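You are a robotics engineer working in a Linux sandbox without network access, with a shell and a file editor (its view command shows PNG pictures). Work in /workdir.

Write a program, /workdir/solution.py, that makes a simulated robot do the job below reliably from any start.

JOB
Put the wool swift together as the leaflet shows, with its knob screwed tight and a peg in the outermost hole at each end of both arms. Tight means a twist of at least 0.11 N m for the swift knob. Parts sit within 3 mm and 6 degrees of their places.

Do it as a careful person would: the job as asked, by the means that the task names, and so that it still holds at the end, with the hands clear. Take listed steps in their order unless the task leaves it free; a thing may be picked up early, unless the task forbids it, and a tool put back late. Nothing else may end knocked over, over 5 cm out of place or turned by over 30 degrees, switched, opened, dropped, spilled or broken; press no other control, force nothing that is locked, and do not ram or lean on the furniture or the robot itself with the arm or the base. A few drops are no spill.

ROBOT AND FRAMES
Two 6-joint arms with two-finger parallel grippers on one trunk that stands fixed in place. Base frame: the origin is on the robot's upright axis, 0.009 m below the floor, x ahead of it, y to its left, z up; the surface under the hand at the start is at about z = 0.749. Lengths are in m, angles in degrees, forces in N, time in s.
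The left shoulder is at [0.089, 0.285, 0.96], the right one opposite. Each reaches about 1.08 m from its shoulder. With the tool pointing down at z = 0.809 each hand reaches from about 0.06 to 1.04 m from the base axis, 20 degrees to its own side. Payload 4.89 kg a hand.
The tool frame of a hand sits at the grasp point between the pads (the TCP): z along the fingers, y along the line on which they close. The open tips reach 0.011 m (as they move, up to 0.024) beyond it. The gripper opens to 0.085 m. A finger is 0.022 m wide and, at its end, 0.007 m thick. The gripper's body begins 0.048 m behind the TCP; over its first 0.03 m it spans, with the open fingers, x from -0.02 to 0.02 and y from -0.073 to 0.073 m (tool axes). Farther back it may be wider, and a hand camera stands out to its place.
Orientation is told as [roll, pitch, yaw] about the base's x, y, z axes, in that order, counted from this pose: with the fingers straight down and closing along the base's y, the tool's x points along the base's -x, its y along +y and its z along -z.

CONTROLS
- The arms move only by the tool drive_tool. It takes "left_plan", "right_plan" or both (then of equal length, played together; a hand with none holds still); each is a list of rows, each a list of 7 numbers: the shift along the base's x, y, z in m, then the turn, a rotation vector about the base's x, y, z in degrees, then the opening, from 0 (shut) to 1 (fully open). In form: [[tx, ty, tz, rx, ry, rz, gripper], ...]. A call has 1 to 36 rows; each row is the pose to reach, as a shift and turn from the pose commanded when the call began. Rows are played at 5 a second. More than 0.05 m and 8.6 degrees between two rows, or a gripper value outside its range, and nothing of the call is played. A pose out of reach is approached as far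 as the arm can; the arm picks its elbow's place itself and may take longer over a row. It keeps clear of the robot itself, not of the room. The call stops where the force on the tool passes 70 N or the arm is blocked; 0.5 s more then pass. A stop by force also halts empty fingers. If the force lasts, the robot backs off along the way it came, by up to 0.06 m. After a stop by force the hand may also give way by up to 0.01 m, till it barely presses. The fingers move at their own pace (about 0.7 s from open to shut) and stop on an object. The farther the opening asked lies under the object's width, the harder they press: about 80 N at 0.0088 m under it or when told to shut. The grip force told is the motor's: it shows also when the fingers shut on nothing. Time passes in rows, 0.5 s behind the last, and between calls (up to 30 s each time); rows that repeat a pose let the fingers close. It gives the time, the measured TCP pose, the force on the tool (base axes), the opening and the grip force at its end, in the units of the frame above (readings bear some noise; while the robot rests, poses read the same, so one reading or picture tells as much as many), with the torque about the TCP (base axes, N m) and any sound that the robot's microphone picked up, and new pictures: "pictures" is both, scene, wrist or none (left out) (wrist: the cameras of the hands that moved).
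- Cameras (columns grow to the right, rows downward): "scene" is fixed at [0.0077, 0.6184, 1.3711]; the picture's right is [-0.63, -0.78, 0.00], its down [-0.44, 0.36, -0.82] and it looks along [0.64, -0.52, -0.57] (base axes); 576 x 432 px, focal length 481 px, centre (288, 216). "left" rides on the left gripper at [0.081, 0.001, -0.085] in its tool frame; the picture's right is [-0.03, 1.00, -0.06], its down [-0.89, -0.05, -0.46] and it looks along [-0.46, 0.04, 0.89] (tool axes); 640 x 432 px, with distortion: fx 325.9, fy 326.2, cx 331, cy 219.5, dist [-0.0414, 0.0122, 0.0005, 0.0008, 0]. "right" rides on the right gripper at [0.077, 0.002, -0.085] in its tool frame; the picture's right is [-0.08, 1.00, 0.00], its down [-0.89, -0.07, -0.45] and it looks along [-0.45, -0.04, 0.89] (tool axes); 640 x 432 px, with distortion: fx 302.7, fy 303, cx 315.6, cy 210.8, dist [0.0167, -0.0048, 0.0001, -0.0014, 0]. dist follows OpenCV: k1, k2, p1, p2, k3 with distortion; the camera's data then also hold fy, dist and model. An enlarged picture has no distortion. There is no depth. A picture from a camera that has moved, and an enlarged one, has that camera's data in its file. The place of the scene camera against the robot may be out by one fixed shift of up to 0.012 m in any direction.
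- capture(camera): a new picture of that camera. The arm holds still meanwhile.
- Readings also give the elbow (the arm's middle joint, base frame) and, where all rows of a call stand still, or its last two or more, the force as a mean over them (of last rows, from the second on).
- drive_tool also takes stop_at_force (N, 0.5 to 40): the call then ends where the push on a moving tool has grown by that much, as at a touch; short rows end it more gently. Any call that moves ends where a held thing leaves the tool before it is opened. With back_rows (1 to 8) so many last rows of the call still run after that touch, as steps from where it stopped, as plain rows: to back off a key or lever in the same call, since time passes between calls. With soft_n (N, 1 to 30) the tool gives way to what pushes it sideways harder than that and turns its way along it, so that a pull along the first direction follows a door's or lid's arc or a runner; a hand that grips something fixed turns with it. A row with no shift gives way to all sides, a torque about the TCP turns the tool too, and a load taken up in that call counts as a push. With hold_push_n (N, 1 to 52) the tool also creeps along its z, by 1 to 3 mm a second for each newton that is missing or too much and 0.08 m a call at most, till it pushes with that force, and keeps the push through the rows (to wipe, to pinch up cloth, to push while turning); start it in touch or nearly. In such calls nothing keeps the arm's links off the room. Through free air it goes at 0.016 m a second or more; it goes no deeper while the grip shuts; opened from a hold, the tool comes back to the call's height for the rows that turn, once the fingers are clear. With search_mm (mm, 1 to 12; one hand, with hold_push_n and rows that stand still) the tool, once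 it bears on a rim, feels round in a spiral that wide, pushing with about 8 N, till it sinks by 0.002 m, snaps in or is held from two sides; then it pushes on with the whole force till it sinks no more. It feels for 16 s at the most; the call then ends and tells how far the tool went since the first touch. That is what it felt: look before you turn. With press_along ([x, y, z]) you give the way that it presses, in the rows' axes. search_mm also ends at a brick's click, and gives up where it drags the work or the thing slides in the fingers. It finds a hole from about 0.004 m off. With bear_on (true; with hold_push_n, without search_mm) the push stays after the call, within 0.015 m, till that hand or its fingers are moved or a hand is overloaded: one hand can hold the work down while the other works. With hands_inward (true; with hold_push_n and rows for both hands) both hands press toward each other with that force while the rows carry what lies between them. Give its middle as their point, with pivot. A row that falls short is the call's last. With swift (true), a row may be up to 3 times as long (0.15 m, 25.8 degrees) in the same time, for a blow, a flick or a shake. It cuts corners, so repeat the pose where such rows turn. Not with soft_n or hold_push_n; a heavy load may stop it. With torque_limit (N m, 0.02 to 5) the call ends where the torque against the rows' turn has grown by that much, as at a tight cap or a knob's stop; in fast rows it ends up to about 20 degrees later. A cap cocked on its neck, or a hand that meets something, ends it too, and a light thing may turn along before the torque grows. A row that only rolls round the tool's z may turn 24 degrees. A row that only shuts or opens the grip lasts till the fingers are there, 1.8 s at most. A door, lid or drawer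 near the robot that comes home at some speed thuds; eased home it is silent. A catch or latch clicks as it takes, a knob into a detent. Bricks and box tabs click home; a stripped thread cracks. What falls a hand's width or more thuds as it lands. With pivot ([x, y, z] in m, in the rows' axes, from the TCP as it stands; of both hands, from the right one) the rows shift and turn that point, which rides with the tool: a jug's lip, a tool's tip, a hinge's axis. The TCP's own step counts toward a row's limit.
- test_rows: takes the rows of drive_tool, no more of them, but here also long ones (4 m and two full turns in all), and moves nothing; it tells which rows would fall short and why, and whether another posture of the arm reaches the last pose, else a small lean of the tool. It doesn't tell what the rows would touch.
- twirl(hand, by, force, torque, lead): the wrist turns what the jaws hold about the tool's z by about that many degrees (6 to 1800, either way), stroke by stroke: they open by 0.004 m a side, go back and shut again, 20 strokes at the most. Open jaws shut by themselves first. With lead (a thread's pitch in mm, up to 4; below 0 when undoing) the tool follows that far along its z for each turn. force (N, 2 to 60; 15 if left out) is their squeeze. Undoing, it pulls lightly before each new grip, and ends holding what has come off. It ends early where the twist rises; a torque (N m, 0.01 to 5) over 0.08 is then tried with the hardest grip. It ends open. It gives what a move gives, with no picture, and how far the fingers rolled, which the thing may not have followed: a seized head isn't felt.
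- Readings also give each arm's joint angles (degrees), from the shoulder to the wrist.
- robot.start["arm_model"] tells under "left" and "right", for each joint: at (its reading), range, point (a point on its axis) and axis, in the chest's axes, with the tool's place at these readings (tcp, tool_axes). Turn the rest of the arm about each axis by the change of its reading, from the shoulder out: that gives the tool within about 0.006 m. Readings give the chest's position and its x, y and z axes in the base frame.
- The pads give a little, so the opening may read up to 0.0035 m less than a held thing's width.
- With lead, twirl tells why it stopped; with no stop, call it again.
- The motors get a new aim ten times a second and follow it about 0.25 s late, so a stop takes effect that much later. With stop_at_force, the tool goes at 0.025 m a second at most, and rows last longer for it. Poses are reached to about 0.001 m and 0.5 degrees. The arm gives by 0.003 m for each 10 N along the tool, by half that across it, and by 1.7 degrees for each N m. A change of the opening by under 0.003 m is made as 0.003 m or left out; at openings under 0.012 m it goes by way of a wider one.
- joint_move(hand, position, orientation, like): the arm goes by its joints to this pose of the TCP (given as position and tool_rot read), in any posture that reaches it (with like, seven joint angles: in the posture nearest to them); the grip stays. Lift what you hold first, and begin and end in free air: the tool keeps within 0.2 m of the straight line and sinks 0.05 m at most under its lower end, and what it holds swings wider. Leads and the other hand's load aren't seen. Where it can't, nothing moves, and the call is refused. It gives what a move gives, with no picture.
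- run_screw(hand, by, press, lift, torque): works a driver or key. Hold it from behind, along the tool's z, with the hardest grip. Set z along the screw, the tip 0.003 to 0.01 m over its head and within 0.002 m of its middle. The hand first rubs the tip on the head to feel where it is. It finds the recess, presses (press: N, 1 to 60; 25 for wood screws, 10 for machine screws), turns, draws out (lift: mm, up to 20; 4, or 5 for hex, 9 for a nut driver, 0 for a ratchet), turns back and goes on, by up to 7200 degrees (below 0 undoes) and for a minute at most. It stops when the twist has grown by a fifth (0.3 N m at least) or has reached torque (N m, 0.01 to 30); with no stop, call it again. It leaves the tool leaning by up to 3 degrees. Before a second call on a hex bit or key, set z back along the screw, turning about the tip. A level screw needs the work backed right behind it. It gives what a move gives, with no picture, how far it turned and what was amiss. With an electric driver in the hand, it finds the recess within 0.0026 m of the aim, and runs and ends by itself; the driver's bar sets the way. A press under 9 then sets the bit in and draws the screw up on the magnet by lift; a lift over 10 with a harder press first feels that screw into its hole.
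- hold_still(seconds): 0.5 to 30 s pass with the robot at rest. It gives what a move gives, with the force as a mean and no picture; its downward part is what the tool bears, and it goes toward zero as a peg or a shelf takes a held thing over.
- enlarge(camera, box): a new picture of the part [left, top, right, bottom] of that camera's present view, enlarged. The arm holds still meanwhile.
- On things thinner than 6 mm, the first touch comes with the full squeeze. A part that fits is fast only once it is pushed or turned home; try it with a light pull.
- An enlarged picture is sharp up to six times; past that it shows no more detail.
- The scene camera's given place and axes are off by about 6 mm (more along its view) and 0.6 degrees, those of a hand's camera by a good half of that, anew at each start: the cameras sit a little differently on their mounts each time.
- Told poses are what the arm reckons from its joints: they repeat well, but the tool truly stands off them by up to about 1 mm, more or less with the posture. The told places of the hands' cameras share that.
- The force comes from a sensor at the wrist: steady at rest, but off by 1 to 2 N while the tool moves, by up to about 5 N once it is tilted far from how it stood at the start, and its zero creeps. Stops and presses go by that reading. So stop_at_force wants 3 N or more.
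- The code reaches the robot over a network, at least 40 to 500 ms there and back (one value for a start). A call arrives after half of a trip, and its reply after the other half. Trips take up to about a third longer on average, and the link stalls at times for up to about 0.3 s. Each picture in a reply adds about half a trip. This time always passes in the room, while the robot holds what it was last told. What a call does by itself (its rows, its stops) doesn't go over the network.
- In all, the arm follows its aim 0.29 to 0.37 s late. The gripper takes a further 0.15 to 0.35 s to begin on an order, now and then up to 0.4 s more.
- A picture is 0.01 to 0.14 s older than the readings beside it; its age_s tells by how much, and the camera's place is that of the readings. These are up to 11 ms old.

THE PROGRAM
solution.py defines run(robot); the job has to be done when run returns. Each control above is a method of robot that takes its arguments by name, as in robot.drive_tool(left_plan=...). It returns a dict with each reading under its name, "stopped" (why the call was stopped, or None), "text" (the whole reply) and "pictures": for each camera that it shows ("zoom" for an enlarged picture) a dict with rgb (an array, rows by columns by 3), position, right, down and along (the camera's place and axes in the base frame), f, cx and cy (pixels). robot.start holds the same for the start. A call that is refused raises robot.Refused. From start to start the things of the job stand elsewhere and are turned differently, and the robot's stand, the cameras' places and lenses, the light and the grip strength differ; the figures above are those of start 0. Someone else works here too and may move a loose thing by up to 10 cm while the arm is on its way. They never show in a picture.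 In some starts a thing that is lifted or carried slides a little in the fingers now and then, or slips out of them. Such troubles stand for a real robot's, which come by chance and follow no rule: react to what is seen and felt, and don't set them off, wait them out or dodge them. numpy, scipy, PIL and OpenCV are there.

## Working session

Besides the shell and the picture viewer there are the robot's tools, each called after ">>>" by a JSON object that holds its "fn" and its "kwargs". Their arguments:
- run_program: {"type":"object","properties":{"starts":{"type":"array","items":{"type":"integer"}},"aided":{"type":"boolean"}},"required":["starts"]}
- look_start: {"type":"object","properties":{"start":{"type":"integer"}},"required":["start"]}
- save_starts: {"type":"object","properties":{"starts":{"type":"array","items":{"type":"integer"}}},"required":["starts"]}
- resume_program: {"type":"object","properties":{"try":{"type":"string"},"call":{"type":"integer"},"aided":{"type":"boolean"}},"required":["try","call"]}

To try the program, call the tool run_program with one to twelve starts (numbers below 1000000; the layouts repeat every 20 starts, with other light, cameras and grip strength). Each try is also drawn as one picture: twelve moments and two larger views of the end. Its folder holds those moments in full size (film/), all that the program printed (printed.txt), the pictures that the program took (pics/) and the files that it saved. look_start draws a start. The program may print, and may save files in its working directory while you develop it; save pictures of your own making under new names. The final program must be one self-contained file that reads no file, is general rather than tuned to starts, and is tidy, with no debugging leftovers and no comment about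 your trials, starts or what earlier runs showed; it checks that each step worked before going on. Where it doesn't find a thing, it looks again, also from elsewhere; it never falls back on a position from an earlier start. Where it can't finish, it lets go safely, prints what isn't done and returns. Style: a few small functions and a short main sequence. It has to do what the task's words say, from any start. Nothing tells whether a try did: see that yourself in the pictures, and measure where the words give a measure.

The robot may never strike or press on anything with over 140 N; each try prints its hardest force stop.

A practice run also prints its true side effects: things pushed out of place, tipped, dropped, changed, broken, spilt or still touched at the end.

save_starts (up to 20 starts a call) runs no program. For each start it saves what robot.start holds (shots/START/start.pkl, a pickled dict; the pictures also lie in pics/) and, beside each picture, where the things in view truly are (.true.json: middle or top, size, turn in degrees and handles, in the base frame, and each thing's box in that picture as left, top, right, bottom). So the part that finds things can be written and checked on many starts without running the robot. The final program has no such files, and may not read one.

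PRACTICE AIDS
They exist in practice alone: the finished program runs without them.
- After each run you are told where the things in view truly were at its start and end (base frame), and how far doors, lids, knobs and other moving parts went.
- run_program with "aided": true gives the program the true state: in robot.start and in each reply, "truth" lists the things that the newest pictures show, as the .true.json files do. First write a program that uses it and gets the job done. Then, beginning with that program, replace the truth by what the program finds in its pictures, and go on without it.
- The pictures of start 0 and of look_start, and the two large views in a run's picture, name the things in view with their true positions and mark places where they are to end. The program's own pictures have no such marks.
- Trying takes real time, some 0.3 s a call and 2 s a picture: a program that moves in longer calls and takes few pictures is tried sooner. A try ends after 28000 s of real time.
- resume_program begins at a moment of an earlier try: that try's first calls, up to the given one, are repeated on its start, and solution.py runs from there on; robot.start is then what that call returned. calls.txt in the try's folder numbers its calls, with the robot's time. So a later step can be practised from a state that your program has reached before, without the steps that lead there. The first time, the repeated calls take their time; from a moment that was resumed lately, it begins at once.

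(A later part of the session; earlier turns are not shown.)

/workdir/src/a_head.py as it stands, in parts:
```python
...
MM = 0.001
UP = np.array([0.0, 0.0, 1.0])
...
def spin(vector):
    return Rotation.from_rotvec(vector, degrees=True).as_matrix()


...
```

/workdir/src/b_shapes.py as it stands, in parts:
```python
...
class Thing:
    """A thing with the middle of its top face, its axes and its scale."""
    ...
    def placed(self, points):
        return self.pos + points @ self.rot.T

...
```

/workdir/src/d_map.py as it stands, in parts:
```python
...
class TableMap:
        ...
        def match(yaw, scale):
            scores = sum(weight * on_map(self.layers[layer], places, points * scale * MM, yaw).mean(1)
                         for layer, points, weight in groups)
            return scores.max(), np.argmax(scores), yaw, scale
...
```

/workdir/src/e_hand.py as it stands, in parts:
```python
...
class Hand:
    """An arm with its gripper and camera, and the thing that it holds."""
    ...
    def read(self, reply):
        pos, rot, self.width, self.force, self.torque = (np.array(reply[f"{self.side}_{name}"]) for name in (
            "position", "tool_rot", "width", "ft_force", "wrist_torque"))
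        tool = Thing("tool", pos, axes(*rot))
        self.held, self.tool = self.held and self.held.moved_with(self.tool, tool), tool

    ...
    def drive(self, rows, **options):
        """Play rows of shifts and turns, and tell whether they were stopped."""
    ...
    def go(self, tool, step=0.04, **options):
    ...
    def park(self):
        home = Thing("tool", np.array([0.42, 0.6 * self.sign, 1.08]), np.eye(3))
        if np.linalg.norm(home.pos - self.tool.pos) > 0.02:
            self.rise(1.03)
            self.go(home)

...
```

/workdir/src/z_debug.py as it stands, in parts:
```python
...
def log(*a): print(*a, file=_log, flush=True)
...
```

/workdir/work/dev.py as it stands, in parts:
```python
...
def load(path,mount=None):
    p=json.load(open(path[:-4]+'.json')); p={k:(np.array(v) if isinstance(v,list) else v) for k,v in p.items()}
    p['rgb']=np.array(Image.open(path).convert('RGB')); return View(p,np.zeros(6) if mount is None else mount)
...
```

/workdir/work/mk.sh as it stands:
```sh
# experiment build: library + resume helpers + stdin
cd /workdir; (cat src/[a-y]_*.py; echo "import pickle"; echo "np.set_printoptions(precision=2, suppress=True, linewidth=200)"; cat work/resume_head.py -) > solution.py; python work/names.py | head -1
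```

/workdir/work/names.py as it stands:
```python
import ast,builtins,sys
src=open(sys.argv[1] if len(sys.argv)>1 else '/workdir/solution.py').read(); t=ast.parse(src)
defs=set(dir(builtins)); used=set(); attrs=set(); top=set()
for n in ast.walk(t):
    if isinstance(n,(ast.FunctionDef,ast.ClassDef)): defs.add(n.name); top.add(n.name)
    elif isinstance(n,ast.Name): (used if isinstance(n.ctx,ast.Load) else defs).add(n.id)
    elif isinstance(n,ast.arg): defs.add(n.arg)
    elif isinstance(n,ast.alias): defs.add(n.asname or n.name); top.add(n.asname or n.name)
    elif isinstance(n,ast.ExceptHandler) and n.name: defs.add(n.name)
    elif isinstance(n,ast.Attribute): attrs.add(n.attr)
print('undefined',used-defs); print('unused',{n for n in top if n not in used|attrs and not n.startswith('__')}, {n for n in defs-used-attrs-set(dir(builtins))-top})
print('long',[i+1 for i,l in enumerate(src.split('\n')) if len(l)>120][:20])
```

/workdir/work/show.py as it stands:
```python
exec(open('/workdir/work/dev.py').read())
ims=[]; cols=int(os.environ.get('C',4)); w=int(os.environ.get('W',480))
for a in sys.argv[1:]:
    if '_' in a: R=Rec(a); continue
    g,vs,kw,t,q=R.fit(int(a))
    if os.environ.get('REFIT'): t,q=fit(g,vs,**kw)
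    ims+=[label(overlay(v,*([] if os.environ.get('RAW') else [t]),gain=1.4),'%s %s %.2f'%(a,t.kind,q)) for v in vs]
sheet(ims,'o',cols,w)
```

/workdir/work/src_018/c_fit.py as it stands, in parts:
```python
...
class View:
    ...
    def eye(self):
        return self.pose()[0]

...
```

```bash
cd /workdir && awk '/FIT 131 /,/FIT 183 /' runs/033_start5074/log.txt | grep -v "TRUTH swift peg\|peg n=1" | cut -c1-150 | head -70; C=3 W=520 python work/show.py 033_start5074 147 148 158 159 182 033_start5036 163
```

```text
  FIT 131 arm end n=2 q=0.97 [ 0.5275 -0.151   0.8022] d [-0.2  1.3 -0.6] r [ 0.   0.  -0.1] yaw -126.4 s 0.942
 476 1167.1 r n=4 [ 0.5281 -0.1515  1.004 ] [0.0, 0.1, -36.2] w15.5 F [ 0.1  0.1 -0.5] Tz -0.02  
 477 1172.3 r n=20 [ 0.5281 -0.1508  0.914 ] [0.0, 0.1, -36.2] w15.5 F [-0.8 -0.3  0. ] Tz 0.0 {'stop_at_force': 5} 
 479 1175.0 r n=3 [ 0.5266 -0.1513  0.9054] [-0.4, 0.1, -36.6] w15.5 F [-0.2 -0.3 -0.3] Tz 0.02 {'stop_at_force': 5} 
  FIT 135 arm end n=1 q=0.84 [ 0.5272 -0.1509  0.8022] d [ 0.  -0.3  0. ] r [0. 0. 0.] yaw -126.4 s 0.942
  FIT 137 arm end n=1 q=0.86 [ 0.5272 -0.1509  0.8022] d [ 0. -0.  0.] r [0. 0. 0.] yaw -126.4 s 0.942
 482 1178.7 r n=4 [ 0.5283 -0.1509  0.9058] [-0.3, 0.1, -36.6] w15.5 F [-0.3 -0.3 -0.3] Tz -0.01  
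  FIT 139 arm end n=1 q=0.85 [ 0.527  -0.1508  0.8022] d [ 0.1 -0.2  0. ] r [0. 0. 0.] yaw -126.4 s 0.942
 484 1181.4 r n=4 [ 0.5275 -0.1507  0.9057] [-0.3, 0.1, -36.6] w15.5 F [ 0.1 -0.5 -0.8] Tz -0.01  
  FIT 141 arm end n=1 q=0.82 [ 0.5274 -0.151   0.8022] d [-0.   0.2  0. ] r [0. 0. 0.] yaw -126.4 s 0.942
 486 1184.2 r n=4 [ 0.5274 -0.1509  0.9057] [-0.3, 0.1, -36.6] w15.5 F [-0.1 -0.4 -0.2] Tz 0.0  
  FIT 143 arm end n=1 q=0.82 [ 0.5275 -0.1509  0.8022] d [-0.1  0.3  0. ] r [0. 0. 0.] yaw -126.4 s 0.942
 488 1187.0 r n=4 [ 0.5277 -0.1512  0.9055] [-0.3, 0.1, -36.6] w15.5 F [ 0.  -0.2 -0.5] Tz -0.02  
  FIT 145 arm end n=1 q=0.82 [ 0.5271 -0.151   0.8022] d [0.1 0.  0. ] r [0. 0. 0.] yaw -126.4 s 0.942
 490 1189.6 r n=4 [ 0.5278 -0.1509  0.9059] [-0.3, 0.1, -36.6] w15.5 F [-0.5  0.2 -0.7] Tz 0.01  
  FIT 147 arm end n=1 q=0.83 [ 0.5272 -0.151   0.8022] d [0.1 0.1 0. ] r [0. 0. 0.] yaw -126.4 s 0.942
      TRUTH swift arm [0.634, -0.006, 0.795] -126.0 179 [0.784, 0.805]
      TRUTH swift washer [0.634, -0.006, 0.805] 87.0 1 [0.802, 0.807]
 492 1193.9 r n=12 [ 0.5282 -0.1509  0.8905] [-0.3, 0.1, -36.6] w15.5 F [-0.9 -1.  -0.5] Tz 0.0 {'stop_at_force': 5} 
  FIT 148 arm end n=1 q=0.73 [ 0.5272 -0.1509  0.8004] d [ 0.1  0.  -1.9] r [0. 0. 0.] yaw -126.4 s 0.942
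 494 1198.2 r n=12 [ 0.5276 -0.1512  0.9111] [-0.3, 0.1, -36.6] w15.5 F [-0.4 -0.8 -0.6] Tz -0.02  
 495 1199.7 r n=2 [ 0.5281 -0.1504  0.9139] [-0.3, 0.1, -36.0] w15.5 F [-0.9 -0.5 -1. ] Tz -0.02 {'stop_at_force': 5} 
 497 1202.3 r n=3 [ 0.5276 -0.1514  0.906 ] [-0.3, 0.1, -36.6] w15.5 F [-0.6 -1.1  0.2] Tz 0.01 {'stop_at_force': 5} 
  FIT 152 arm end n=1 q=0.81 [ 0.5275 -0.1508  0.8022] d [-0.2  0.2  0. ] r [0. 0. 0.] yaw -126.4 s 0.942
  FIT 154 arm end n=1 q=0.81 [ 0.5274 -0.1508  0.8022] d [ 0. -0.  0.] r [0. 0. 0.] yaw -126.4 s 0.942
 500 1206.0 r n=4 [ 0.5284 -0.151   0.9057] [-0.3, 0.1, -36.6] w15.5 F [-0.2 -0.1  0. ] Tz -0.01  
  FIT 156 arm end n=1 q=0.84 [ 0.5273 -0.1507  0.8022] d [ 0.  -0.2  0. ] r [0. 0. 0.] yaw -126.4 s 0.942
 502 1208.9 r n=4 [ 0.528  -0.151   0.9057] [-0.3, 0.1, -36.6] w15.5 F [ 0.4 -0.6 -0.4] Tz 0.01  
  FIT 158 arm end n=1 q=0.83 [ 0.5273 -0.1507  0.8022] d [-0.  -0.2  0. ] r [0. 0. 0.] yaw -126.4 s 0.942
      TRUTH swift arm [0.634, -0.005, 0.795] -37.0 0 [0.787, 0.802]
      TRUTH swift arm [0.634, -0.006, 0.795] -127.0 179 [0.784, 0.805]
 504 1213.4 r n=12 [ 0.5276 -0.1502  0.8905] [-0.3, 0.1, -36.6] w15.5 F [-0.3 -0.7  0.5] Tz -0.01 {'stop_at_force': 5} 
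  FIT 159 arm end n=1 q=0.65 [ 0.5272 -0.1509  0.7983] d [ 0.3 -0.2 -3.9] r [0. 0. 0.] yaw -126.4 s 0.942
      TRUTH swift arm [0.634, -0.005, 0.794] -127.0 180 [0.787, 0.802]
 506 1217.7 r n=12 [ 0.5277 -0.1508  0.9109] [-0.3, 0.1, -36.6] w15.5 F [-0.5 -0.3 -0.4] Tz -0.02  
 507 1219.3 r n=2 [ 0.5276 -0.151   0.9137] [-0.3, 0.1, -36.6] w15.5 F [-0.7 -0.8 -0.2] Tz -0.02 {'stop_at_force': 5} 
 509 1221.9 r n=3 [ 0.5276 -0.151   0.9055] [-0.3, 0.1, -36.1] w15.5 F [-0.7 -0.7  0.1] Tz 0.01 {'stop_at_force': 5} 
  FIT 163 arm end n=1 q=0.84 [ 0.5269 -0.1505  0.8022] d [ 0.1 -0.6  0. ] r [0. 0. 0.] yaw -126.4 s 0.942
  FIT 165 arm end n=1 q=0.86 [ 0.527  -0.1505  0.8022] d [-0.1  0.   0. ] r [0. 0. 0.] yaw -126.4 s 0.942
 512 1225.5 r n=4 [ 0.528  -0.1513  0.9057] [-0.3, 0.1, -36.1] w15.5 F [-0.5 -0.6  0.1] Tz 0.02  
  FIT 167 arm end n=1 q=0.86 [ 0.527  -0.1505  0.8022] d [-0.   0.1  0. ] r [0. 0. 0.] yaw -126.4 s 0.942
 514 1228.3 r n=4 [ 0.5273 -0.1509  0.9056] [-0.3, 0.1, -36.1] w15.5 F [ 0.3 -0.6 -0.3] Tz 0.0  
  FIT 169 arm end n=1 q=0.84 [ 0.5269 -0.1505  0.8022] d [-0.  0.  0.] r [0. 0. 0.] yaw -126.4 s 0.942
 516 1231.1 r n=4 [ 0.5276 -0.1504  0.9055] [-0.3, 0.1, -36.1] w15.5 F [ 0.  -1.1 -0.3] Tz 0.0  
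  FIT 171 arm end n=1 q=0.81 [ 0.5269 -0.1504  0.8022] d [-0.1 -0.   0. ] r [0. 0. 0.] yaw -126.4 s 0.942
 518 1233.7 r n=4 [ 0.5286 -0.1508  0.9056] [-0.3, 0.1, -36.1] w15.5 F [ 0.  -0.2 -0.3] Tz -0.01  
  FIT 173 arm end n=1 q=0.86 [ 0.5268 -0.1504  0.8022] d [ 0.  -0.1  0. ] r [0. 0. 0.] yaw -126.4 s 0.942
 520 1236.4 r n=4 [ 0.527  -0.1506  0.9056] [-0.3, 0.1, -36.1] w15.5 F [-0.2 -0.5  0.3] Tz -0.02  
  FIT 175 arm end n=1 q=0.83 [ 0.5269 -0.1503  0.8022] d [-0.2 -0.2  0. ] r [0. 0. 0.] yaw -126.4 s 0.942
 522 1239.2 r n=4 [ 0.5282 -0.1508  0.9058] [-0.3, 0.1, -36.1] w15.5 F [ 0.4  0.1 -0.2] Tz -0.02  
  FIT 177 arm end n=1 q=0.86 [ 0.5271 -0.1503  0.8022] d [-0.3 -0.   0. ] r [0. 0. 0.] yaw -126.4 s 0.942
 524 1242.1 r n=4 [ 0.5279 -0.151   0.9057] [-0.3, 0.1, -36.1] w15.5 F [-0.9 -1.4 -0.7] Tz 0.01  
  FIT 179 arm end n=1 q=0.85 [ 0.5271 -0.1502  0.8022] d [-0.3 -0.1  0. ] r [0. 0. 0.] yaw -126.4 s 0.942
 526 1244.8 r n=4 [ 0.5276 -0.1506  0.9053] [-0.3, 0.1, -36.1] w15.5 F [-0.2 -0.6 -0.7] Tz -0.01  
  FIT 181 arm end n=1 q=0.82 [ 0.5266 -0.1502  0.8022] d [-0.1 -0.5  0. ] r [0. 0. 0.] yaw -126.4 s 0.942
      TRUTH swift arm [0.634, -0.005, 0.795] -127.0 179 [0.784, 0.805]
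 528 1248.9 r n=11 [ 0.5279 -0.1504  0.8907] [-0.3, 0.1, -36.1] w15.5 F [-0.2 -0.9 -0.2] Tz 0.02 {'stop_at_force': 5} 
  FIT 182 arm end n=1 q=0.66 [ 0.5269 -0.1505  0.8023] d [ 0. -0.  0.] r [0. 0. 0.] yaw -126.4 s 0.942
 530 1252.3 r n=8 [ 0.5277 -0.1506  0.8809] [-0.3, 0.1, -36.1] w15.5 F [-0.4 -0.2 -0.5] Tz 0.0 {'stop_at_force': 5} 
      TRUTH swift arm [0.634, -0.005, 0.794] -127.0 180 [0.786, 0.802]
 531 1254.8 r n=4 [ 0.5277 -0.1506  0.881 ] [-0.3, 0.1, -36.1] w31.6 F [-0.3 -0.5 -0.6] Tz 0.01  
== set_peg arm end call 531
== locate peg peg call 531
 532 1256.7 r n=4 [ 0.5276 -0.1505  0.9369] [-0.3, 0.1, -36.1] w31.6 F [-0.5 -0.9 -0.6] Tz -0.02  
 533 1259.5 r n=9 [ 0.7401 -0.364   0.9355] [-0.4, -0.4, -49.9] w31.6 F [-0.8 -0.8 -0.1] Tz 0.01  
 535 1262.2 r n=4 [ 0.8216 -0.2949  0.9362] [0.0, 0.2, -49.9] w31.6 F [ 0.2 -0.8  0. ] Tz 0.01  
  FIT 183 peg n=2 q=0.90 [ 0.7654 -0.3098  0.8425] d [-0.9 -0.7  0.3] r [0. 0. 0.] yaw 130.0 s 0.942
```

View /workdir/work/o.png

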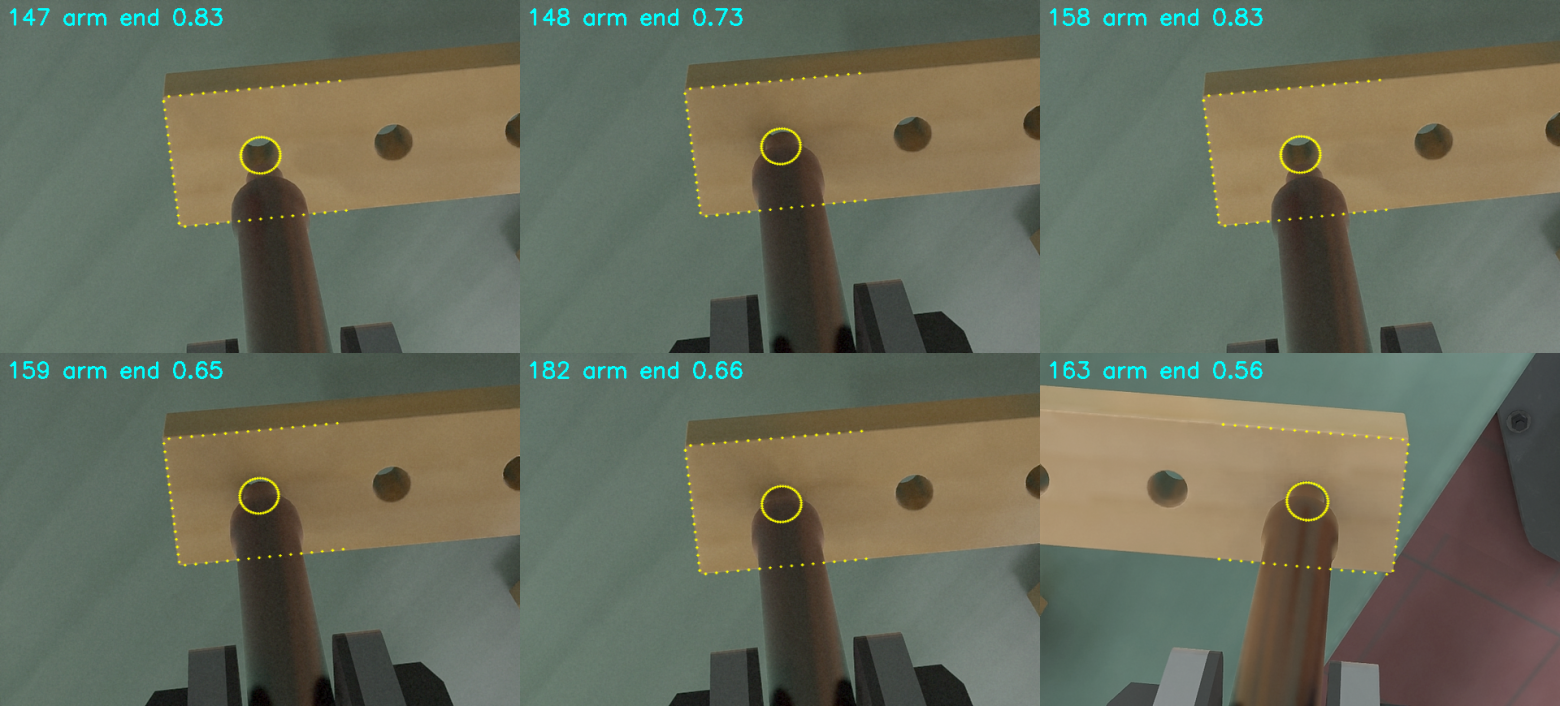

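```bash
cd /workdir && cat > work/drift.py <<'E'
import re,glob,sys,numpy as np
pat=re.compile(r'^\s*(\d+)\s+([\d.]+) ([lr]) n=(\d+) \[(.*?)\] \[(.*?)\] w([\d.]+)(.*)')
for f in sorted(glob.glob('/workdir/runs/%s*/log.txt'%sys.argv[1])):
    last={}; L=open(f).read().split('\n'); out=[]; out2=[]; prevprobe=False
    for k,l in enumerate(L):
        m=pat.match(l)
        if not m: continue
        p=np.array(m[5].split(),float)*1000; r=np.array(m[6].split(','),float)
        if m[3] in last:
            p0,r0=last[m[3]]; d=p-p0
            nxt=next((x for x in L[k+1:] if 'TRUTH' not in x),'')
            probe='arm end n=1' in nxt and 'stop_at' in m[8] and float(m[7])<20
            if probe: out.append('(%4.1f %4.1f %5.1f|%4.1f %4.1f %4.1f)'%(*d,*(r-r0)))
            elif prevprobe: out2.append('(%4.1f %4.1f %5.1f|%4.1f %4.1f %4.1f)'%(*d,*(r-r0)))
            prevprobe=probe
        last[m[3]]=(p,r)
    print(f[-12:-8],' '.join(out)); print('    ',' '.join(out2))
E
python work/drift.py 033; ls work runs | head -120 | tr '\n' ' '; cat work/resume_head.py
```

```text
rt46 ( 0.4  0.1 -15.3| 0.0  0.1  0.0) ( 0.1 -0.3 -15.4| 0.0  0.0  0.0) (-0.2  0.0 -16.3| 0.0  0.0  0.0)
     ( 0.2  0.0 -10.9| 0.0  0.0  0.0) ( 0.0  0.1 -10.7| 0.0  0.0  0.0) (-0.1  0.0 -10.5| 0.0  0.0  0.0)
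5008 (-0.1 -0.1 -14.8| 0.1  0.0 -0.1) (-0.2  0.0 -15.4| 0.1  0.0  0.0) (-0.2  0.0 -15.0| 0.0  0.0  0.0) (-0.6  0.0 -15.1| 0.0  0.0  0.0)
     ( 0.0  0.2  -9.9| 0.0  0.0  0.0) ( 0.2  0.0  -9.3| 0.0  0.0  0.0) ( 0.0 -0.2 -10.3| 0.0  0.0  0.0) ( 0.1  0.1  -9.9| 0.0  0.0  0.0)
5017 ( 0.1  0.1 -15.6| 0.1  0.0  0.0) (-0.1  0.1 -14.7| 0.0  0.0  0.0) ( 0.3 -0.6 -17.0| 0.0 -0.1  0.0) ( 0.1  0.0 -15.7| 0.0  0.0  0.0)
     ( 0.2  0.3 -11.4| 0.0  0.0  0.0) ( 0.4  0.0 -11.2| 0.0  0.0  0.0) (-0.2  0.4 -10.3| 0.0  0.0  0.0) (-0.2  0.1 -11.1| 0.0  0.0  0.0)
5024 ( 0.0  0.0 -15.3| 0.1  0.0  0.0) ( 0.1 -0.8 -16.4| 0.0  0.0  0.0) (-0.4  0.4 -16.0| 0.0  0.0  0.0)
     ( 0.2  0.1 -10.7|-0.1  0.0  0.0) (-0.1 -0.1 -10.2| 0.0  0.0  0.0) ( 0.2 -0.1 -10.4| 0.0  0.0  0.0)
5036 ( 0.3  0.1 -15.4| 0.0  0.0  0.0) (-0.1 -0.1 -15.9| 0.0  0.1  0.0) (-0.2  0.0 -14.6| 0.0  0.0  0.0) ( 0.2  0.4 -15.8| 0.1  0.0  0.0)
     (-0.2  0.0 -10.8| 0.0  0.0  0.0) ( 0.0  0.0 -10.0| 0.0 -0.1  0.0) ( 0.0 -0.1 -10.6| 0.0  0.0  0.0) (-0.3 -0.4  19.9|-0.1  0.0  0.0)
5050 ( 0.2 -0.1 -16.1| 0.0  0.0  0.0) (-0.4 -0.2 -15.6| 0.0  0.0  0.0) ( 0.0 -0.1 -15.6| 0.0  0.0  0.0) (-0.1  0.0 -15.3| 0.0  0.0  0.0)
     (-0.2 -0.1 -10.5| 0.0  0.0  0.0) ( 0.3  0.1 -11.1| 0.0  0.0  0.0) ( 0.1 -0.2 -10.9| 0.0  0.0  0.0) ( 0.1 -0.2 -11.2| 0.0  0.0  0.0)
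5058 
     
5067 ( 0.0 -0.3 -15.3| 0.0  0.0  0.0) ( 0.2 -0.1 -14.5| 0.0  0.0  0.0) (-0.1 -0.1 -16.5| 0.0  0.0  0.0) ( 0.1  0.1 -14.5| 0.0  0.0  0.0)
     ( 0.3 -0.1 -10.6| 0.0  0.0  0.0) ( 0.1  0.0 -11.6| 0.0 -0.1  0.0) ( 0.2  0.0  -9.9| 0.0  0.0  0.0) (-0.1  0.2 -11.0| 0.0  0.0  0.0)
5068 ( 0.0  0.0 -15.2| 0.0  0.0  0.0) (-0.4 -0.5 -14.7| 0.0  0.0  0.0) ( 0.1 -0.1 -15.8| 0.0  0.0  0.0) ( 0.1  0.2 -15.6| 0.0  0.0  0.0)
     (-0.3 -1.0 -10.8| 0.0  0.0  0.0) ( 0.5  0.2 -10.4| 0.0  0.0  0.0) ( 0.2  0.1  -9.0| 0.0  0.0  0.0) ( 0.2 -0.1  -8.9| 0.0  0.0  0.0)
5074 ( 0.1  0.0 -15.1| 0.0  0.0 -0.1) ( 0.0 -0.4 -15.1| 0.0  0.0  0.0) ( 0.4  0.0 -15.4| 0.0  0.0  0.0) (-0.4  0.8 -15.2| 0.0  0.0  0.0) ( 0.3  0.2 -14.6| 0.0  0.0  0.0) (-0.2 -0.1 -15.5| 0.0  0.0  0.0)
     ( 0.2  0.1 -10.0| 0.0  0.0  0.0) ( 0.1 -0.1  -9.8| 0.0  0.0  0.0) (-0.6 -0.3  20.6| 0.0  0.0  0.0) ( 0.1 -0.6  20.4| 0.0  0.0  0.0) (-0.2 -0.2  -9.8| 0.0  0.0  0.0) ( 0.2 -0.1  -9.7| 0.0  0.0  0.0)
5090 (-0.1 -0.2 -15.5| 0.0  0.0  0.0) (-0.4  0.1 -16.1| 0.0  0.0  0.0) ( 0.4  0.5 -15.3| 0.0  0.0  0.0) (-0.3  0.2 -14.5| 0.0  0.0  0.0)
     ( 0.2  0.3 -11.4| 0.0  0.0  0.0) ( 0.4  0.1  -9.8| 0.0  0.0  0.0) ( 0.0  0.0 -11.5| 0.0  0.0  0.0) ( 0.3 -0.1 -11.7| 0.0  0.0  0.0)
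5099 (-0.3 -0.1 -15.0| 0.0  0.0  0.0) ( 0.2 -0.1 -14.9| 0.0  0.1  0.0) ( 0.1 -0.3 -15.2| 0.0  0.0  0.0) ( 0.0  0.5 -16.3| 0.0  0.0  0.0)
     ( 0.3 -0.3  -9.6| 0.0  0.0  0.0) ( 0.3 -0.1 -10.0| 0.0  0.0  0.0) ( 0.0  0.0 -10.3| 0.0  0.0  0.0) ( 0.1 -0.3  -9.0| 0.0  0.0  0.0)
runs: 002_start0 003_start0 004_start0 005_start0 006_start0 007_start0 008_start0 009_start0 010_start0 011_start0 011_start1 011_start2 011_start3 011_start4 011_start5 012_start0 012_start1 012_start2 012_start3 012_start4 012_start5 012_start6 012_start7 012_start8 012_start9 013_start10 013_start11 013_start12 013_start13 013_start14 013_start15 013_start16 013_start17 013_start18 013_start19 014_start0 015_start21 015_start22 015_start23 015_start24 015_start25 015_start26 015_start27 015_start28 015_start29 015_start30 016_start31 016_start32 016_start33 016_start34 016_start35 016_start36 016_start37 016_start38 016_start39 017_start0 017_start1 017_start17 017_start2 017_start4 017_start8 018_start0 018_start1 018_start17 018_start2 018_start4 018_start8 019_start8 020_start8 021_start0 022_start40 022_start41 022_start42 022_start43 022_start44 022_start45 022_start46 022_start47 022_start48 022_start49 022_start50 022_start51 023_start43 024_start43 025_start45 026_start45 027_start45 033_start46 033_start5008 033_start5017 033_start5024 033_start5036 033_start5050 033_start5058 033_start5067 033_start5068 033_start5074 033_start5090 033_start5099  work: cache.py col.pkl col.py col2.py col3.py col4.py col5.py col6.py col7.py col8.py collect.py dev.py drift.py ed.py exp_head.py layouts.pkl lf.png lib0.py 
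def revive(robot, run, call, side):
    """A hand with the calibration of an earlier run."""
    rec = pickle.load(open(f"/workdir/runs/{run}/rec.pkl", "rb"))
    start = pickle.load(open("/workdir/shots/0/start.pkl", "rb"))
    pic = robot.capture(camera=side)
    robot.start = dict(robot.start, arm_model=start["arm_model"], pictures=pic["pictures"])
    hand = Hand(robot, side)
    hand.mount[:] = list(rec["states"].values())[0][3][side == "right"]
    return hand, rec
```

```bash
cd /workdir && cat > work/e30.py <<'E'
def run(robot):
    rng = np.random.default_rng(int(abs(robot.start["right_position"][0]) * 1e4))
    hand = Hand(robot, "right"); Hand(robot, "left").park(); data = []
    def mv(rows, **kw):
        hand.drive([(*(np.array(r) * MM), 0, 0, 0) for r in rows], **kw)
        return np.array([*(hand.tool.pos * 1000), *(hand.tool.placed(-0.098 * UP) * 1000)])
    for place in range(3):
        hand.go(Thing("tool", np.array([rng.uniform(0.42, 0.8), rng.uniform(-0.25, 0.1), 1.05]), spin(rng.uniform(-90, 90) * UP)))
        for trial in range(60):
            mode = trial % 6
            mv([(0, 0, -4), (0, 0, -8), (0, 0, -8)])
            seq = [mv([(6, 0, 0), (6, 0, 0), (0, 0, 0), (0, 0, 0)])]
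            slow = [(0, 0, -1.5 * k) for k in [*range(1, 11), 10]]
            if mode == 0: seq.append(mv(slow, stop_at_force=5))
            if mode == 1: seq.append(mv(slow))
            if mode == 2: seq.append(mv([(0, 0, -15)] * 2))
            if mode == 3: seq += [mv([(0, 0, -2.5), (0, 0, -5), (0, 0, -5)]) for _ in range(3)]
            if mode == 4: seq += [mv([(0, 0, -2.5)] * 2) for _ in range(6)]
            if mode == 5: seq += [mv([(0, 0, -1)]) for _ in range(15)]
            data.append((place, mode, np.array(seq)))
            mv([(0, 0, 23)] * 2)
    pickle.dump(data, open("drift.pkl", "wb"))
E
sh work/mk.sh < work/e30.py
```

```text
undefined set()
```

>>> {"fn": "run_program", "kwargs": {"starts": [0,1,2,5074], "aided": true}}

```text
start 0: the program ran to its end; ended at 1750 s after 1354 calls; force stops 0; side effects: none; picture: runs/034_start0/film.png
truly, at the start (base frame, m): swift spindle foot middle [0.688, 0.1, 0.794], turned -26.0 degrees; swift cross foot middle [0.519, -0.234, 0.759], turned -66.0 degrees; swift spacer middle [0.565, 0.293, 0.765], turned -63.0 degrees; swift arm middle [0.518, 0.228, 0.757], turned -87.0 degrees; swift arm middle [0.431, 0.226, 0.757], turned -77.0 degrees; swift washer middle [0.67, 0.458, 0.767], turned 47.0 degrees; swift washer middle [0.713, 0.418, 0.767], turned -151.0 degrees; swift peg middle [0.72, -0.071, 0.81], turned 72.0 degrees; swift peg middle [0.742, -0.115, 0.81], turned 171.0 degrees; swift peg middle [0.764, -0.159, 0.81], turned 30.0 degrees; swift peg middle [0.785, -0.202, 0.81], turned -33.0 degrees; swift knob middle [0.448, -0.024, 0.76], turned -113.0 degrees; swift peg block middle [0.753, -0.137, 0.76], turned -64.0 degrees; washer rest middle [0.691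, 0.438, 0.759], turned -43.0 degrees
truly, at the end (base frame, m): swift spindle foot middle [0.688, 0.1, 0.794], turned -26.0 degrees; swift cross foot middle [0.519, -0.234, 0.759], turned -66.0 degrees; swift spacer middle [0.565, 0.293, 0.765], turned -63.0 degrees; swift arm middle [0.518, 0.228, 0.757], turned -87.0 degrees; swift arm middle [0.431, 0.226, 0.757], turned -77.0 degrees; swift washer middle [0.67, 0.458, 0.767], turned 47.0 degrees; swift washer middle [0.713, 0.418, 0.767], turned -151.0 degrees; swift peg middle [0.72, -0.071, 0.81], turned 72.0 degrees; swift peg middle [0.742, -0.115, 0.81], turned 171.0 degrees; swift peg middle [0.764, -0.159, 0.81], turned 30.0 degrees; swift peg middle [0.785, -0.202, 0.81], turned -33.0 degrees; swift knob middle [0.448, -0.024, 0.76], turned -113.0 degrees; swift peg block middle [0.753, -0.137, 0.76], turned -64.0 degrees

start 1: the program ran to its end; ended at 1716 s after 1354 calls; force stops 0; side effects: none; picture: runs/034_start1/film.png
truly, at the start (base frame, m): 
truly, at the end (base frame, m):

start 2: the program ran to its end; ended at 1839 s after 1355 calls; force stops 0; side effects: none; picture: runs/034_start2/film.png
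truly, at the start (base frame, m): 
truly, at the end (base frame, m):

start 5074: the program ran to its end; ended at 2228 s after 1354 calls; force stops 0; side effects: none; picture: runs/034_start5074/film.png
truly, at the start (base frame, m): 
truly, at the end (base frame, m):
```

```bash
cd /workdir && cat > work/d2.py <<'E'
import pickle,glob,numpy as np,sys
np.set_printoptions(precision=2,suppress=True,linewidth=200)
D=[(f,)+d for f in sorted(glob.glob('/workdir/runs/%s*/drift.pkl'%sys.argv[1])) for d in pickle.load(open(f,'rb'))]
for mode in sorted({d[2] for d in D}):
    S=np.array([d[3] for d in D if d[2]==mode]); dd=S[:,-1]-S[:,0]
    print(mode,len(S),'rms',np.sqrt((dd[:,[0,1,3,4]]**2).mean(0)),'dz %.2f+-%.2f'%(dd[:,2].mean(),dd[:,2].std()),'max %.2f'%np.hypot(dd[:,3],dd[:,4]).max(),'cum',np.sqrt(((S[:,1:,3:5]-S[:,:1,3:5])**2).mean((0,2))),'step',np.sqrt((np.diff(S[:,:,3:5],axis=1)**2).mean((0,2))))
for f in sorted({d[0] for d in D}):
  for p in range(3):
    dd=np.array([d[3][-1]-d[3][0] for d in D if d[0]==f and d[1]==p]); s=np.array([d[3][0] for d in D if d[0]==f and d[1]==p]); e=s+dd
    print(f[-15:-10],s[0,:2].round(),'mean',dd[:,3:5].mean(0),'std',dd[:,3:5].std(0),'start std',s[:,3:5].std(0),'end std',e[:,3:5].std(0))
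E
python work/d2.py 034
```

```text
0 120 rms [0.27 0.25 0.27 0.25] dz -14.99+-0.33 max 0.89 cum [0.26] step [0.26]
1 120 rms [0.26 0.22 0.26 0.22] dz -15.01+-0.31 max 0.98 cum [0.24] step [0.24]
2 120 rms [0.34 0.29 0.34 0.29] dz -14.98+-0.33 max 1.51 cum [0.32] step [0.32]
3 120 rms [0.21 0.17 0.22 0.17] dz -14.90+-0.32 max 0.81 cum [0.2 0.2 0.2] step [0.2  0.18 0.18]
4 120 rms [0.2  0.21 0.21 0.22] dz -15.06+-0.32 max 1.08 cum [0.19 0.21 0.2  0.21 0.2  0.21] step [0.19 0.16 0.16 0.15 0.17 0.16]
5 120 rms [0.28 0.25 0.28 0.25] dz -15.13+-0.30 max 1.21 cum [0.22 0.22 0.23 0.22 0.24 0.23 0.25 0.25 0.24 0.24 0.24 0.26 0.25 0.26 0.27] step [0.22 0.15 0.15 0.14 0.17 0.19 0.2  0.18 0.18 0.16 0.16 0.18 0.18 0.16 0.15]
tart0 [421.  37.] mean [-0.11 -0.11] std [0.19 0.17] start std [0.23 0.25] end std [0.2 0.2]
tart0 [ 791. -125.] mean [ 0.03 -0.01] std [0.26 0.24] start std [0.24 0.26] end std [0.21 0.25]
tart0 [ 680. -180.] mean [-0.1   0.05] std [0.25 0.28] start std [0.27 0.26] end std [0.26 0.26]
tart1 [ 688. -222.] mean [-0.08  0.07] std [0.28 0.22] start std [0.23 0.22] end std [0.22 0.24]
tart1 [ 588. -199.] mean [-0.14  0.05] std [0.28 0.21] start std [0.25 0.23] end std [0.24 0.22]
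tart1 [691. -19.] mean [-0.09  0.02] std [0.27 0.22] start std [0.28 0.23] end std [0.2  0.23]
tart2 [693. -73.] mean [-0.03  0.08] std [0.2  0.22] start std [0.18 0.25] end std [0.2  0.22]
tart2 [512.  65.] mean [-0.02 -0.07] std [0.21 0.16] start std [0.24 0.2 ] end std [0.24 0.21]
tart2 [ 608. -175.] mean [0.06 0.11] std [0.26 0.2 ] start std [0.2  0.25] end std [0.22 0.23]
t5074 [ 428. -182.] mean [0.03 0.04] std [0.22 0.26] start std [0.19 0.2 ] end std [0.23 0.21]
t5074 [ 486. -126.] mean [0.04 0.01] std [0.32 0.3 ] start std [0.22 0.24] end std [0.26 0.24]
t5074 [ 432. -145.] mean [-0.04 -0.02] std [0.31 0.23] start std [0.27 0.27] end std [0.27 0.24]
```

```bash
cd /workdir && cat > work/d3.py <<'E'
import pickle,glob,numpy as np,sys
np.set_printoptions(precision=1,suppress=True,linewidth=200,formatter={'float':lambda v:'%4.1f'%v})
D=pickle.load(open('/workdir/runs/034_start5074/drift.pkl','rb'))
P=[d for d in D if d[0]==1]; m=np.mean([d[2][-1] for d in P],0)
for d in P:
    if d[1]==5: print(d[1],'x',d[2][:,0]-m[0],'\n  y',d[2][:,1]-m[1],'\n  z',d[2][:,2]-m[2]-np.linspace(15,0,len(d[2])))
D=[d for f in sorted(glob.glob('/workdir/runs/034*/drift.pkl')) for d in pickle.load(open(f,'rb'))]
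for mode in range(6):
    S=np.array([d[2] for d in D if d[1]==mode]); dd=np.diff(S[:,:,:2],axis=1)
    print(mode,np.histogram(np.hypot(dd[:,0,0],dd[:,0,1]),np.arange(0,1.3,0.1)-0.01)[0], np.histogram(np.hypot(dd[:,1:,0],dd[:,1:,1]),np.arange(0,1.3,0.1)-0.01)[0])
E
python work/d3.py
```

```text
5 x [-0.3 -0.1 -0.2  0.1 -0.1  0.1 -0.1 -0.1 -0.0 -0.2 -0.1 -0.1 -0.4 -0.3 -0.2 -0.0] 
  y [ 0.2  0.2  0.1  0.4  0.3  0.1  0.4  0.2  0.2  0.4  0.2  0.1  0.2  0.2  0.1  0.2] 
  z [ 0.0 -0.2  0.0 -0.3 -0.2 -0.2 -0.1 -0.3 -0.2 -0.2 -0.4 -0.1  0.0 -0.2  0.0 -0.4]
5 x [ 0.2  0.1  0.1 -0.0  0.2  0.1  0.2  0.2  0.1  0.1  0.1  0.2 -0.6  0.2 -0.6 -0.5] 
  y [ 0.6  0.4  0.6  0.5  0.5  0.6  0.4  0.4  0.5  0.5  0.5  0.3 -0.4  0.4 -0.4 -0.2] 
  z [ 0.1  0.1  0.2  0.1  0.2  0.0  0.1  0.2  0.1  0.1  0.1  0.0 -0.1  0.1  0.0 -0.1]
5 x [ 0.1  0.1  0.1 -0.0  0.1  0.3  0.2  0.2  0.2  0.2  0.2  0.1  0.1  0.3  0.2 -0.0] 
  y [ 0.0 -0.1 -0.1 -0.2 -0.1  0.1  0.0  0.0  0.1 -0.1  0.1  0.0  0.1  0.0  0.0  0.0] 
  z [ 0.2  0.3  0.4  0.2  0.3  0.3  0.4  0.2  0.3  0.4  0.3  0.2  0.4  0.1  0.3  0.0]
5 x [ 0.1  0.3  0.3 -0.0  0.2  0.1  0.3  0.3  0.1  0.2 -0.0  0.2  0.2  0.2  0.2  0.3] 
  y [ 0.3  0.2  0.3  0.1  0.2  0.2  0.2  0.2  0.3  0.2  0.1  0.3  0.3  0.2  0.1  0.2] 
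  z [ 0.2  0.2  0.3  0.5  0.3  0.4  0.2  0.1  0.3  0.2  0.4  0.1  0.0  0.4  0.2  0.2]
5 x [ 0.1 -0.0 -0.1 -0.0  0.1 -0.1 -0.0  0.1 -0.0  0.1 -0.0  0.1 -0.0 -0.0 -0.2 -0.0] 
  y [ 0.2  0.3  0.0 -0.2  0.1  0.1  0.1  0.2  0.0  0.0  0.1  0.2  0.1 -0.1 -0.1 -0.1] 
  z [ 0.0 -0.1 -0.2  0.0  0.1  0.0  0.0 -0.1  0.1  0.0 -0.1 -0.1  0.0 -0.3 -0.2 -0.2]
5 x [-0.0  0.2  0.1  0.2  0.3  0.2  0.2  0.3  0.1  0.3  0.2 -0.0  0.1  0.4 -0.0  0.2] 
  y [-0.1 -0.1  0.0 -0.3 -0.2 -0.1 -0.1 -0.2 -0.1  0.0  0.0 -0.1 -0.1  0.0 -0.1 -0.2] 
  z [ 0.1  0.0 -0.1  0.0 -0.1 -0.1  0.0  0.0 -0.1 -0.1 -0.1 -0.2 -0.1 -0.3 -0.1 -0.2]
5 x [-0.1 -0.0  0.2  0.1 -0.1 -0.0 -0.0  0.1 -0.0 -0.1  0.2 -0.1 -0.0 -0.0 -0.0  0.1] 
  y [ 0.1  0.0  0.0  0.1  0.2  0.2  0.1  0.1  0.2  0.1  0.1  0.1  0.1  0.0  0.2  0.4] 
  z [ 0.0  0.0 -0.1 -0.3 -0.3 -0.2 -0.2 -0.2 -0.4 -0.3 -0.3 -0.2 -0.1 -0.3 -0.1  0.0]
5 x [-0.1  0.4  0.2  0.1  0.1 -0.0 -0.1 -0.0 -0.0 -0.0  0.1  0.1 -0.1  0.1  0.2 -0.0] 
  y [ 0.2  0.3  0.1  0.4  0.3  0.4  0.2  0.3  0.4  0.3  0.3  0.5  0.3  0.3  0.5  0.2] 
  z [ 0.1  0.0 -0.1 -0.1  0.1 -0.1  0.1  0.0 -0.1 -0.1  0.1  0.1 -0.1 -0.2  0.0 -0.1]
5 x [ 0.2  0.2  0.2  0.3  0.2  0.1  0.3  0.2  0.3 -0.0  0.3  0.3  0.2  0.3  0.1  0.3] 
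  y [-0.3 -0.2  0.0 -0.3 -0.2 -0.2 -0.2 -0.2 -0.1 -0.2  0.1 -0.2 -0.1 -0.2  0.0 -0.2] 
  z [ 0.0  0.0 -0.2 -0.1  0.0  0.0 -0.2 -0.1 -0.3 -0.2 -0.1  0.0 -0.1 -0.1 -0.2 -0.3]
5 x [-0.3 -0.2 -0.3 -0.4 -0.2 -0.3 -0.2 -0.3 -0.5 -0.6 -0.6 -0.4 -0.2 -0.4 -0.5 -0.5] 
  y [-0.3 -0.3 -0.2 -0.1 -0.4 -0.2 -0.5 -0.3 -0.4 -0.2 -0.3 -0.1 -0.1 -0.3 -0.1 -0.1] 
  z [ 0.0  0.0  0.1  0.0 -0.1  0.1  0.1  0.0  0.0  0.0  0.0 -0.1  0.0  0.1  0.1 -0.2]
0 [ 6 31 28 22 14  5  3  8  2  1  0  0] [0 0 0 0 0 0 0 0 0 0 0 0]
1 [ 6 28 47 19  6  4  2  4  1  3  0  0] [0 0 0 0 0 0 0 0 0 0 0 0]
2 [ 5 26 36 19 13  4  3  0  3  4  3  1] [0 0 0 0 0 0 0 0 0 0 0 0]
3 [ 9 45 32 22  5  1  1  3  2  0  0  0] [11 81 84 44 11  7  1  0  1  0  0  0]
4 [ 7 43 41 17  8  1  0  1  1  1  0  0] [ 38 253 213  69  16   9   0   2   0   0   0   0]
5 [ 5 46 37 19  5  2  0  1  3  0  1  1] [142 697 535 224  56   7   1   1   2   4   1   4]
```

```bash
cd /workdir && cat > work/d4.py <<'E'
import pickle,glob,numpy as np,cv2
from PIL import Image
ims=[]
for f in sorted(glob.glob('/workdir/runs/034*/drift.pkl')):
  D=pickle.load(open(f,'rb'))
  for p in range(3):
    P=[d for d in D if d[0]==p]; m=np.mean([d[2][-1] for d in P],0); im=np.full((300,300,3),255,np.uint8)
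    px=lambda v:tuple(int(150+150*x) for x in (v-m)[:2])
    cv2.rectangle(im,(75,75),(225,225),(200,200,200))
    for d in P:
        S=d[2]; j=np.hypot(*np.diff(S[:,:2],axis=0).T)>0.55
        if j.any():
            k=np.argmax(j)+1; cv2.arrowedLine(im,px(S[:k].mean(0)),px(S[k]),(255,0,0),1,cv2.LINE_AA)
        else: cv2.circle(im,px(S.mean(0)),2+(len(S)>3),(0,0,255*(len(S)>3)),-1)
    ims.append(im)
Image.fromarray(np.vstack([np.hstack(ims[i:i+4]) for i in (0,4,8)])).save('/workdir/work/o.png')
E
python work/d4.py; for r in 023_start43 024_start43 025_start45 026_start45 027_start45; do echo "== $r"; sed -n '/^def revive/,$p' runs/$r/solution.py | sed -n '10,40p'; done | cut -c1-200 | head -90
```

```text
== 023_start43
== 024_start43
== 025_start45
def run(robot):
    hand, rec = revive(robot, "022_start45", 392, "right")
    hand.shut = True; hand.opening = 0.031
    hand.held = Thing(*rec["fits"][80][3]); end = Thing(*rec["fits"][82][3])
    rot = hand.held.upright().rot
    offs = [(0,0),(0,0),(0,0)] + [(r*np.cos(a), r*np.sin(a)) for r in (0.35, 0.7, 1.05) for a in np.arange(8)*np.pi/4] + [(0,0)]*3
    for x, y in offs:
        view = hand.look(end.raised(0.02)); b0 = hand.held.base
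        check_hold(hand, view)
        e0 = end; end = measure(end, [view], shift=(1.5, 3, 0))
        hand.aim(end.pos + rot @ (x * MM, y * MM, 0))
        line = "%5.2f %5.2f dpeg %s dend %s" % (x, y, (hand.held.base - b0) @ rot * 1000, e0.local(end.pos)[:2] * 1000)
        for depth in (2.5, 7, 13):
            hand.feel_to(hand.tool.raised(end.pos[2] - depth * end.mm - hand.held.base[2]), 3.5, 0.0015)
            now, _ = fit(end, [hand.look(end.raised(0.02))], (0.7, 0.7, 4))
            line += " | %s -> %s" % ((hand.held.base - end.pos) @ rot * 1000 if depth < 3 else "", np.round((now.pos - end.pos) @ rot * 1000, 1))
            if now.pos[2] < end.pos[2] - 1.5 * MM: line += " ***"; break
        print(line)
        hand.go(hand.tool.raised(end.pos[2] + 0.014 - hand.held.base[2]), 0.002)
== 026_start45
== 027_start45
def run(robot):
    hand, rec = revive(robot, "022_start45", 392, "right")
    hand.shut = True; hand.held = Thing(*rec["fits"][80][3]); end = Thing(*rec["fits"][82][3])
    rng = np.random.default_rng(0); out = []
    def mv(rows, tag, look=False, **kw):
        r = robot.drive_tool(right_plan=[[*map(float, np.array(row) / 1000), 0, 0, 0, 0] for row in rows], **kw)
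        hand.read(r); seen = None
        if look:
            v = hand.look(end.raised(0.02)); e, q = fit(end, [v], (1.5, 1.5, 0)); seen = (e.pos, q, v.picture["position"], v.picture["along"])
        out.append((tag, rows[-1], r["right_position"], r["right_tool_rot"], seen))
    Z = np.array([0, 0, 1.0])
    for tag, det in (("d3", (3, 0, 0)), ("d8", (8, 0, 0)), ("d25", (18, 18, 0))):
        for i in range(22):
            d = np.array([*rng.uniform(-0.4, 0.4, 2), 0]); mv([d + det, d + det, d, d], tag, i < 8)
            if i < 12:
                mv([Z * 3, Z * 6, Z * 6], "up", i < 8); mv([-Z * 2, -Z * 4, -Z * 6, -Z * 6], "down", i < 8, stop_at_force=5)
    pickle.dump(out, open("out.pkl", "wb"))
```

View /workdir/work/o.png

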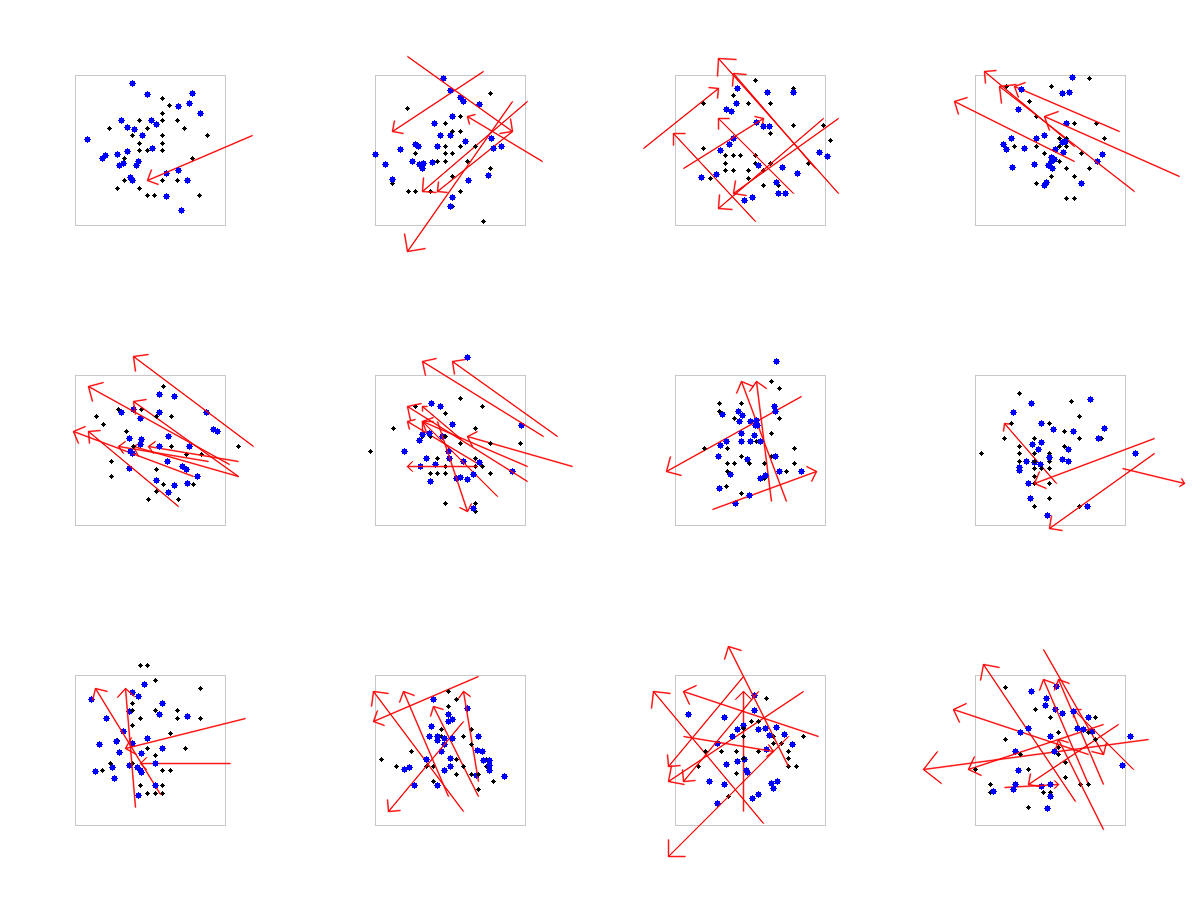

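```bash
cd /workdir && cat > work/e31.py <<'E'
def run(robot):
    rng = np.random.default_rng(int(abs(robot.start["right_position"][0]) * 1e4))
    hand = Hand(robot, "right"); Hand(robot, "left").park(); data = []
    hand.go(Thing("tool", np.array([0.6, -0.15, 1.05]), np.eye(3)))
    cmd = np.zeros(3)
    for trial in range(900):
        d = rng.uniform(0, 1, 3) * (3 if trial % 3 else 9) * np.where(cmd + rng.normal(size=3) * 3 > 0, -1, 1)
        cmd = cmd + d
        hand.drive([(*(d * MM), 0, 0, 0)])
        data.append([*d, *cmd, *(hand.tool.pos * 1000)])
    pickle.dump(np.array(data), open("drift.pkl", "wb"))
E
sh work/mk.sh < work/e31.py
```

```text
undefined set()
```

>>> {"fn": "run_program", "kwargs": {"starts": [1,2,3], "aided": true}}

```text
start 1: the program ran to its end; ended at 863 s after 902 calls; force stops 0; side effects: none; picture: runs/035_start1/film.png
truly, at the start (base frame, m): 
truly, at the end (base frame, m):

start 2: the program ran to its end; ended at 948 s after 903 calls; force stops 0; side effects: none; picture: runs/035_start2/film.png
truly, at the start (base frame, m): 
truly, at the end (base frame, m):

start 3: the program ran to its end; ended at 947 s after 902 calls; force stops 0; side effects: none; picture: runs/035_start3/film.png
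truly, at the start (base frame, m): 
truly, at the end (base frame, m):
```

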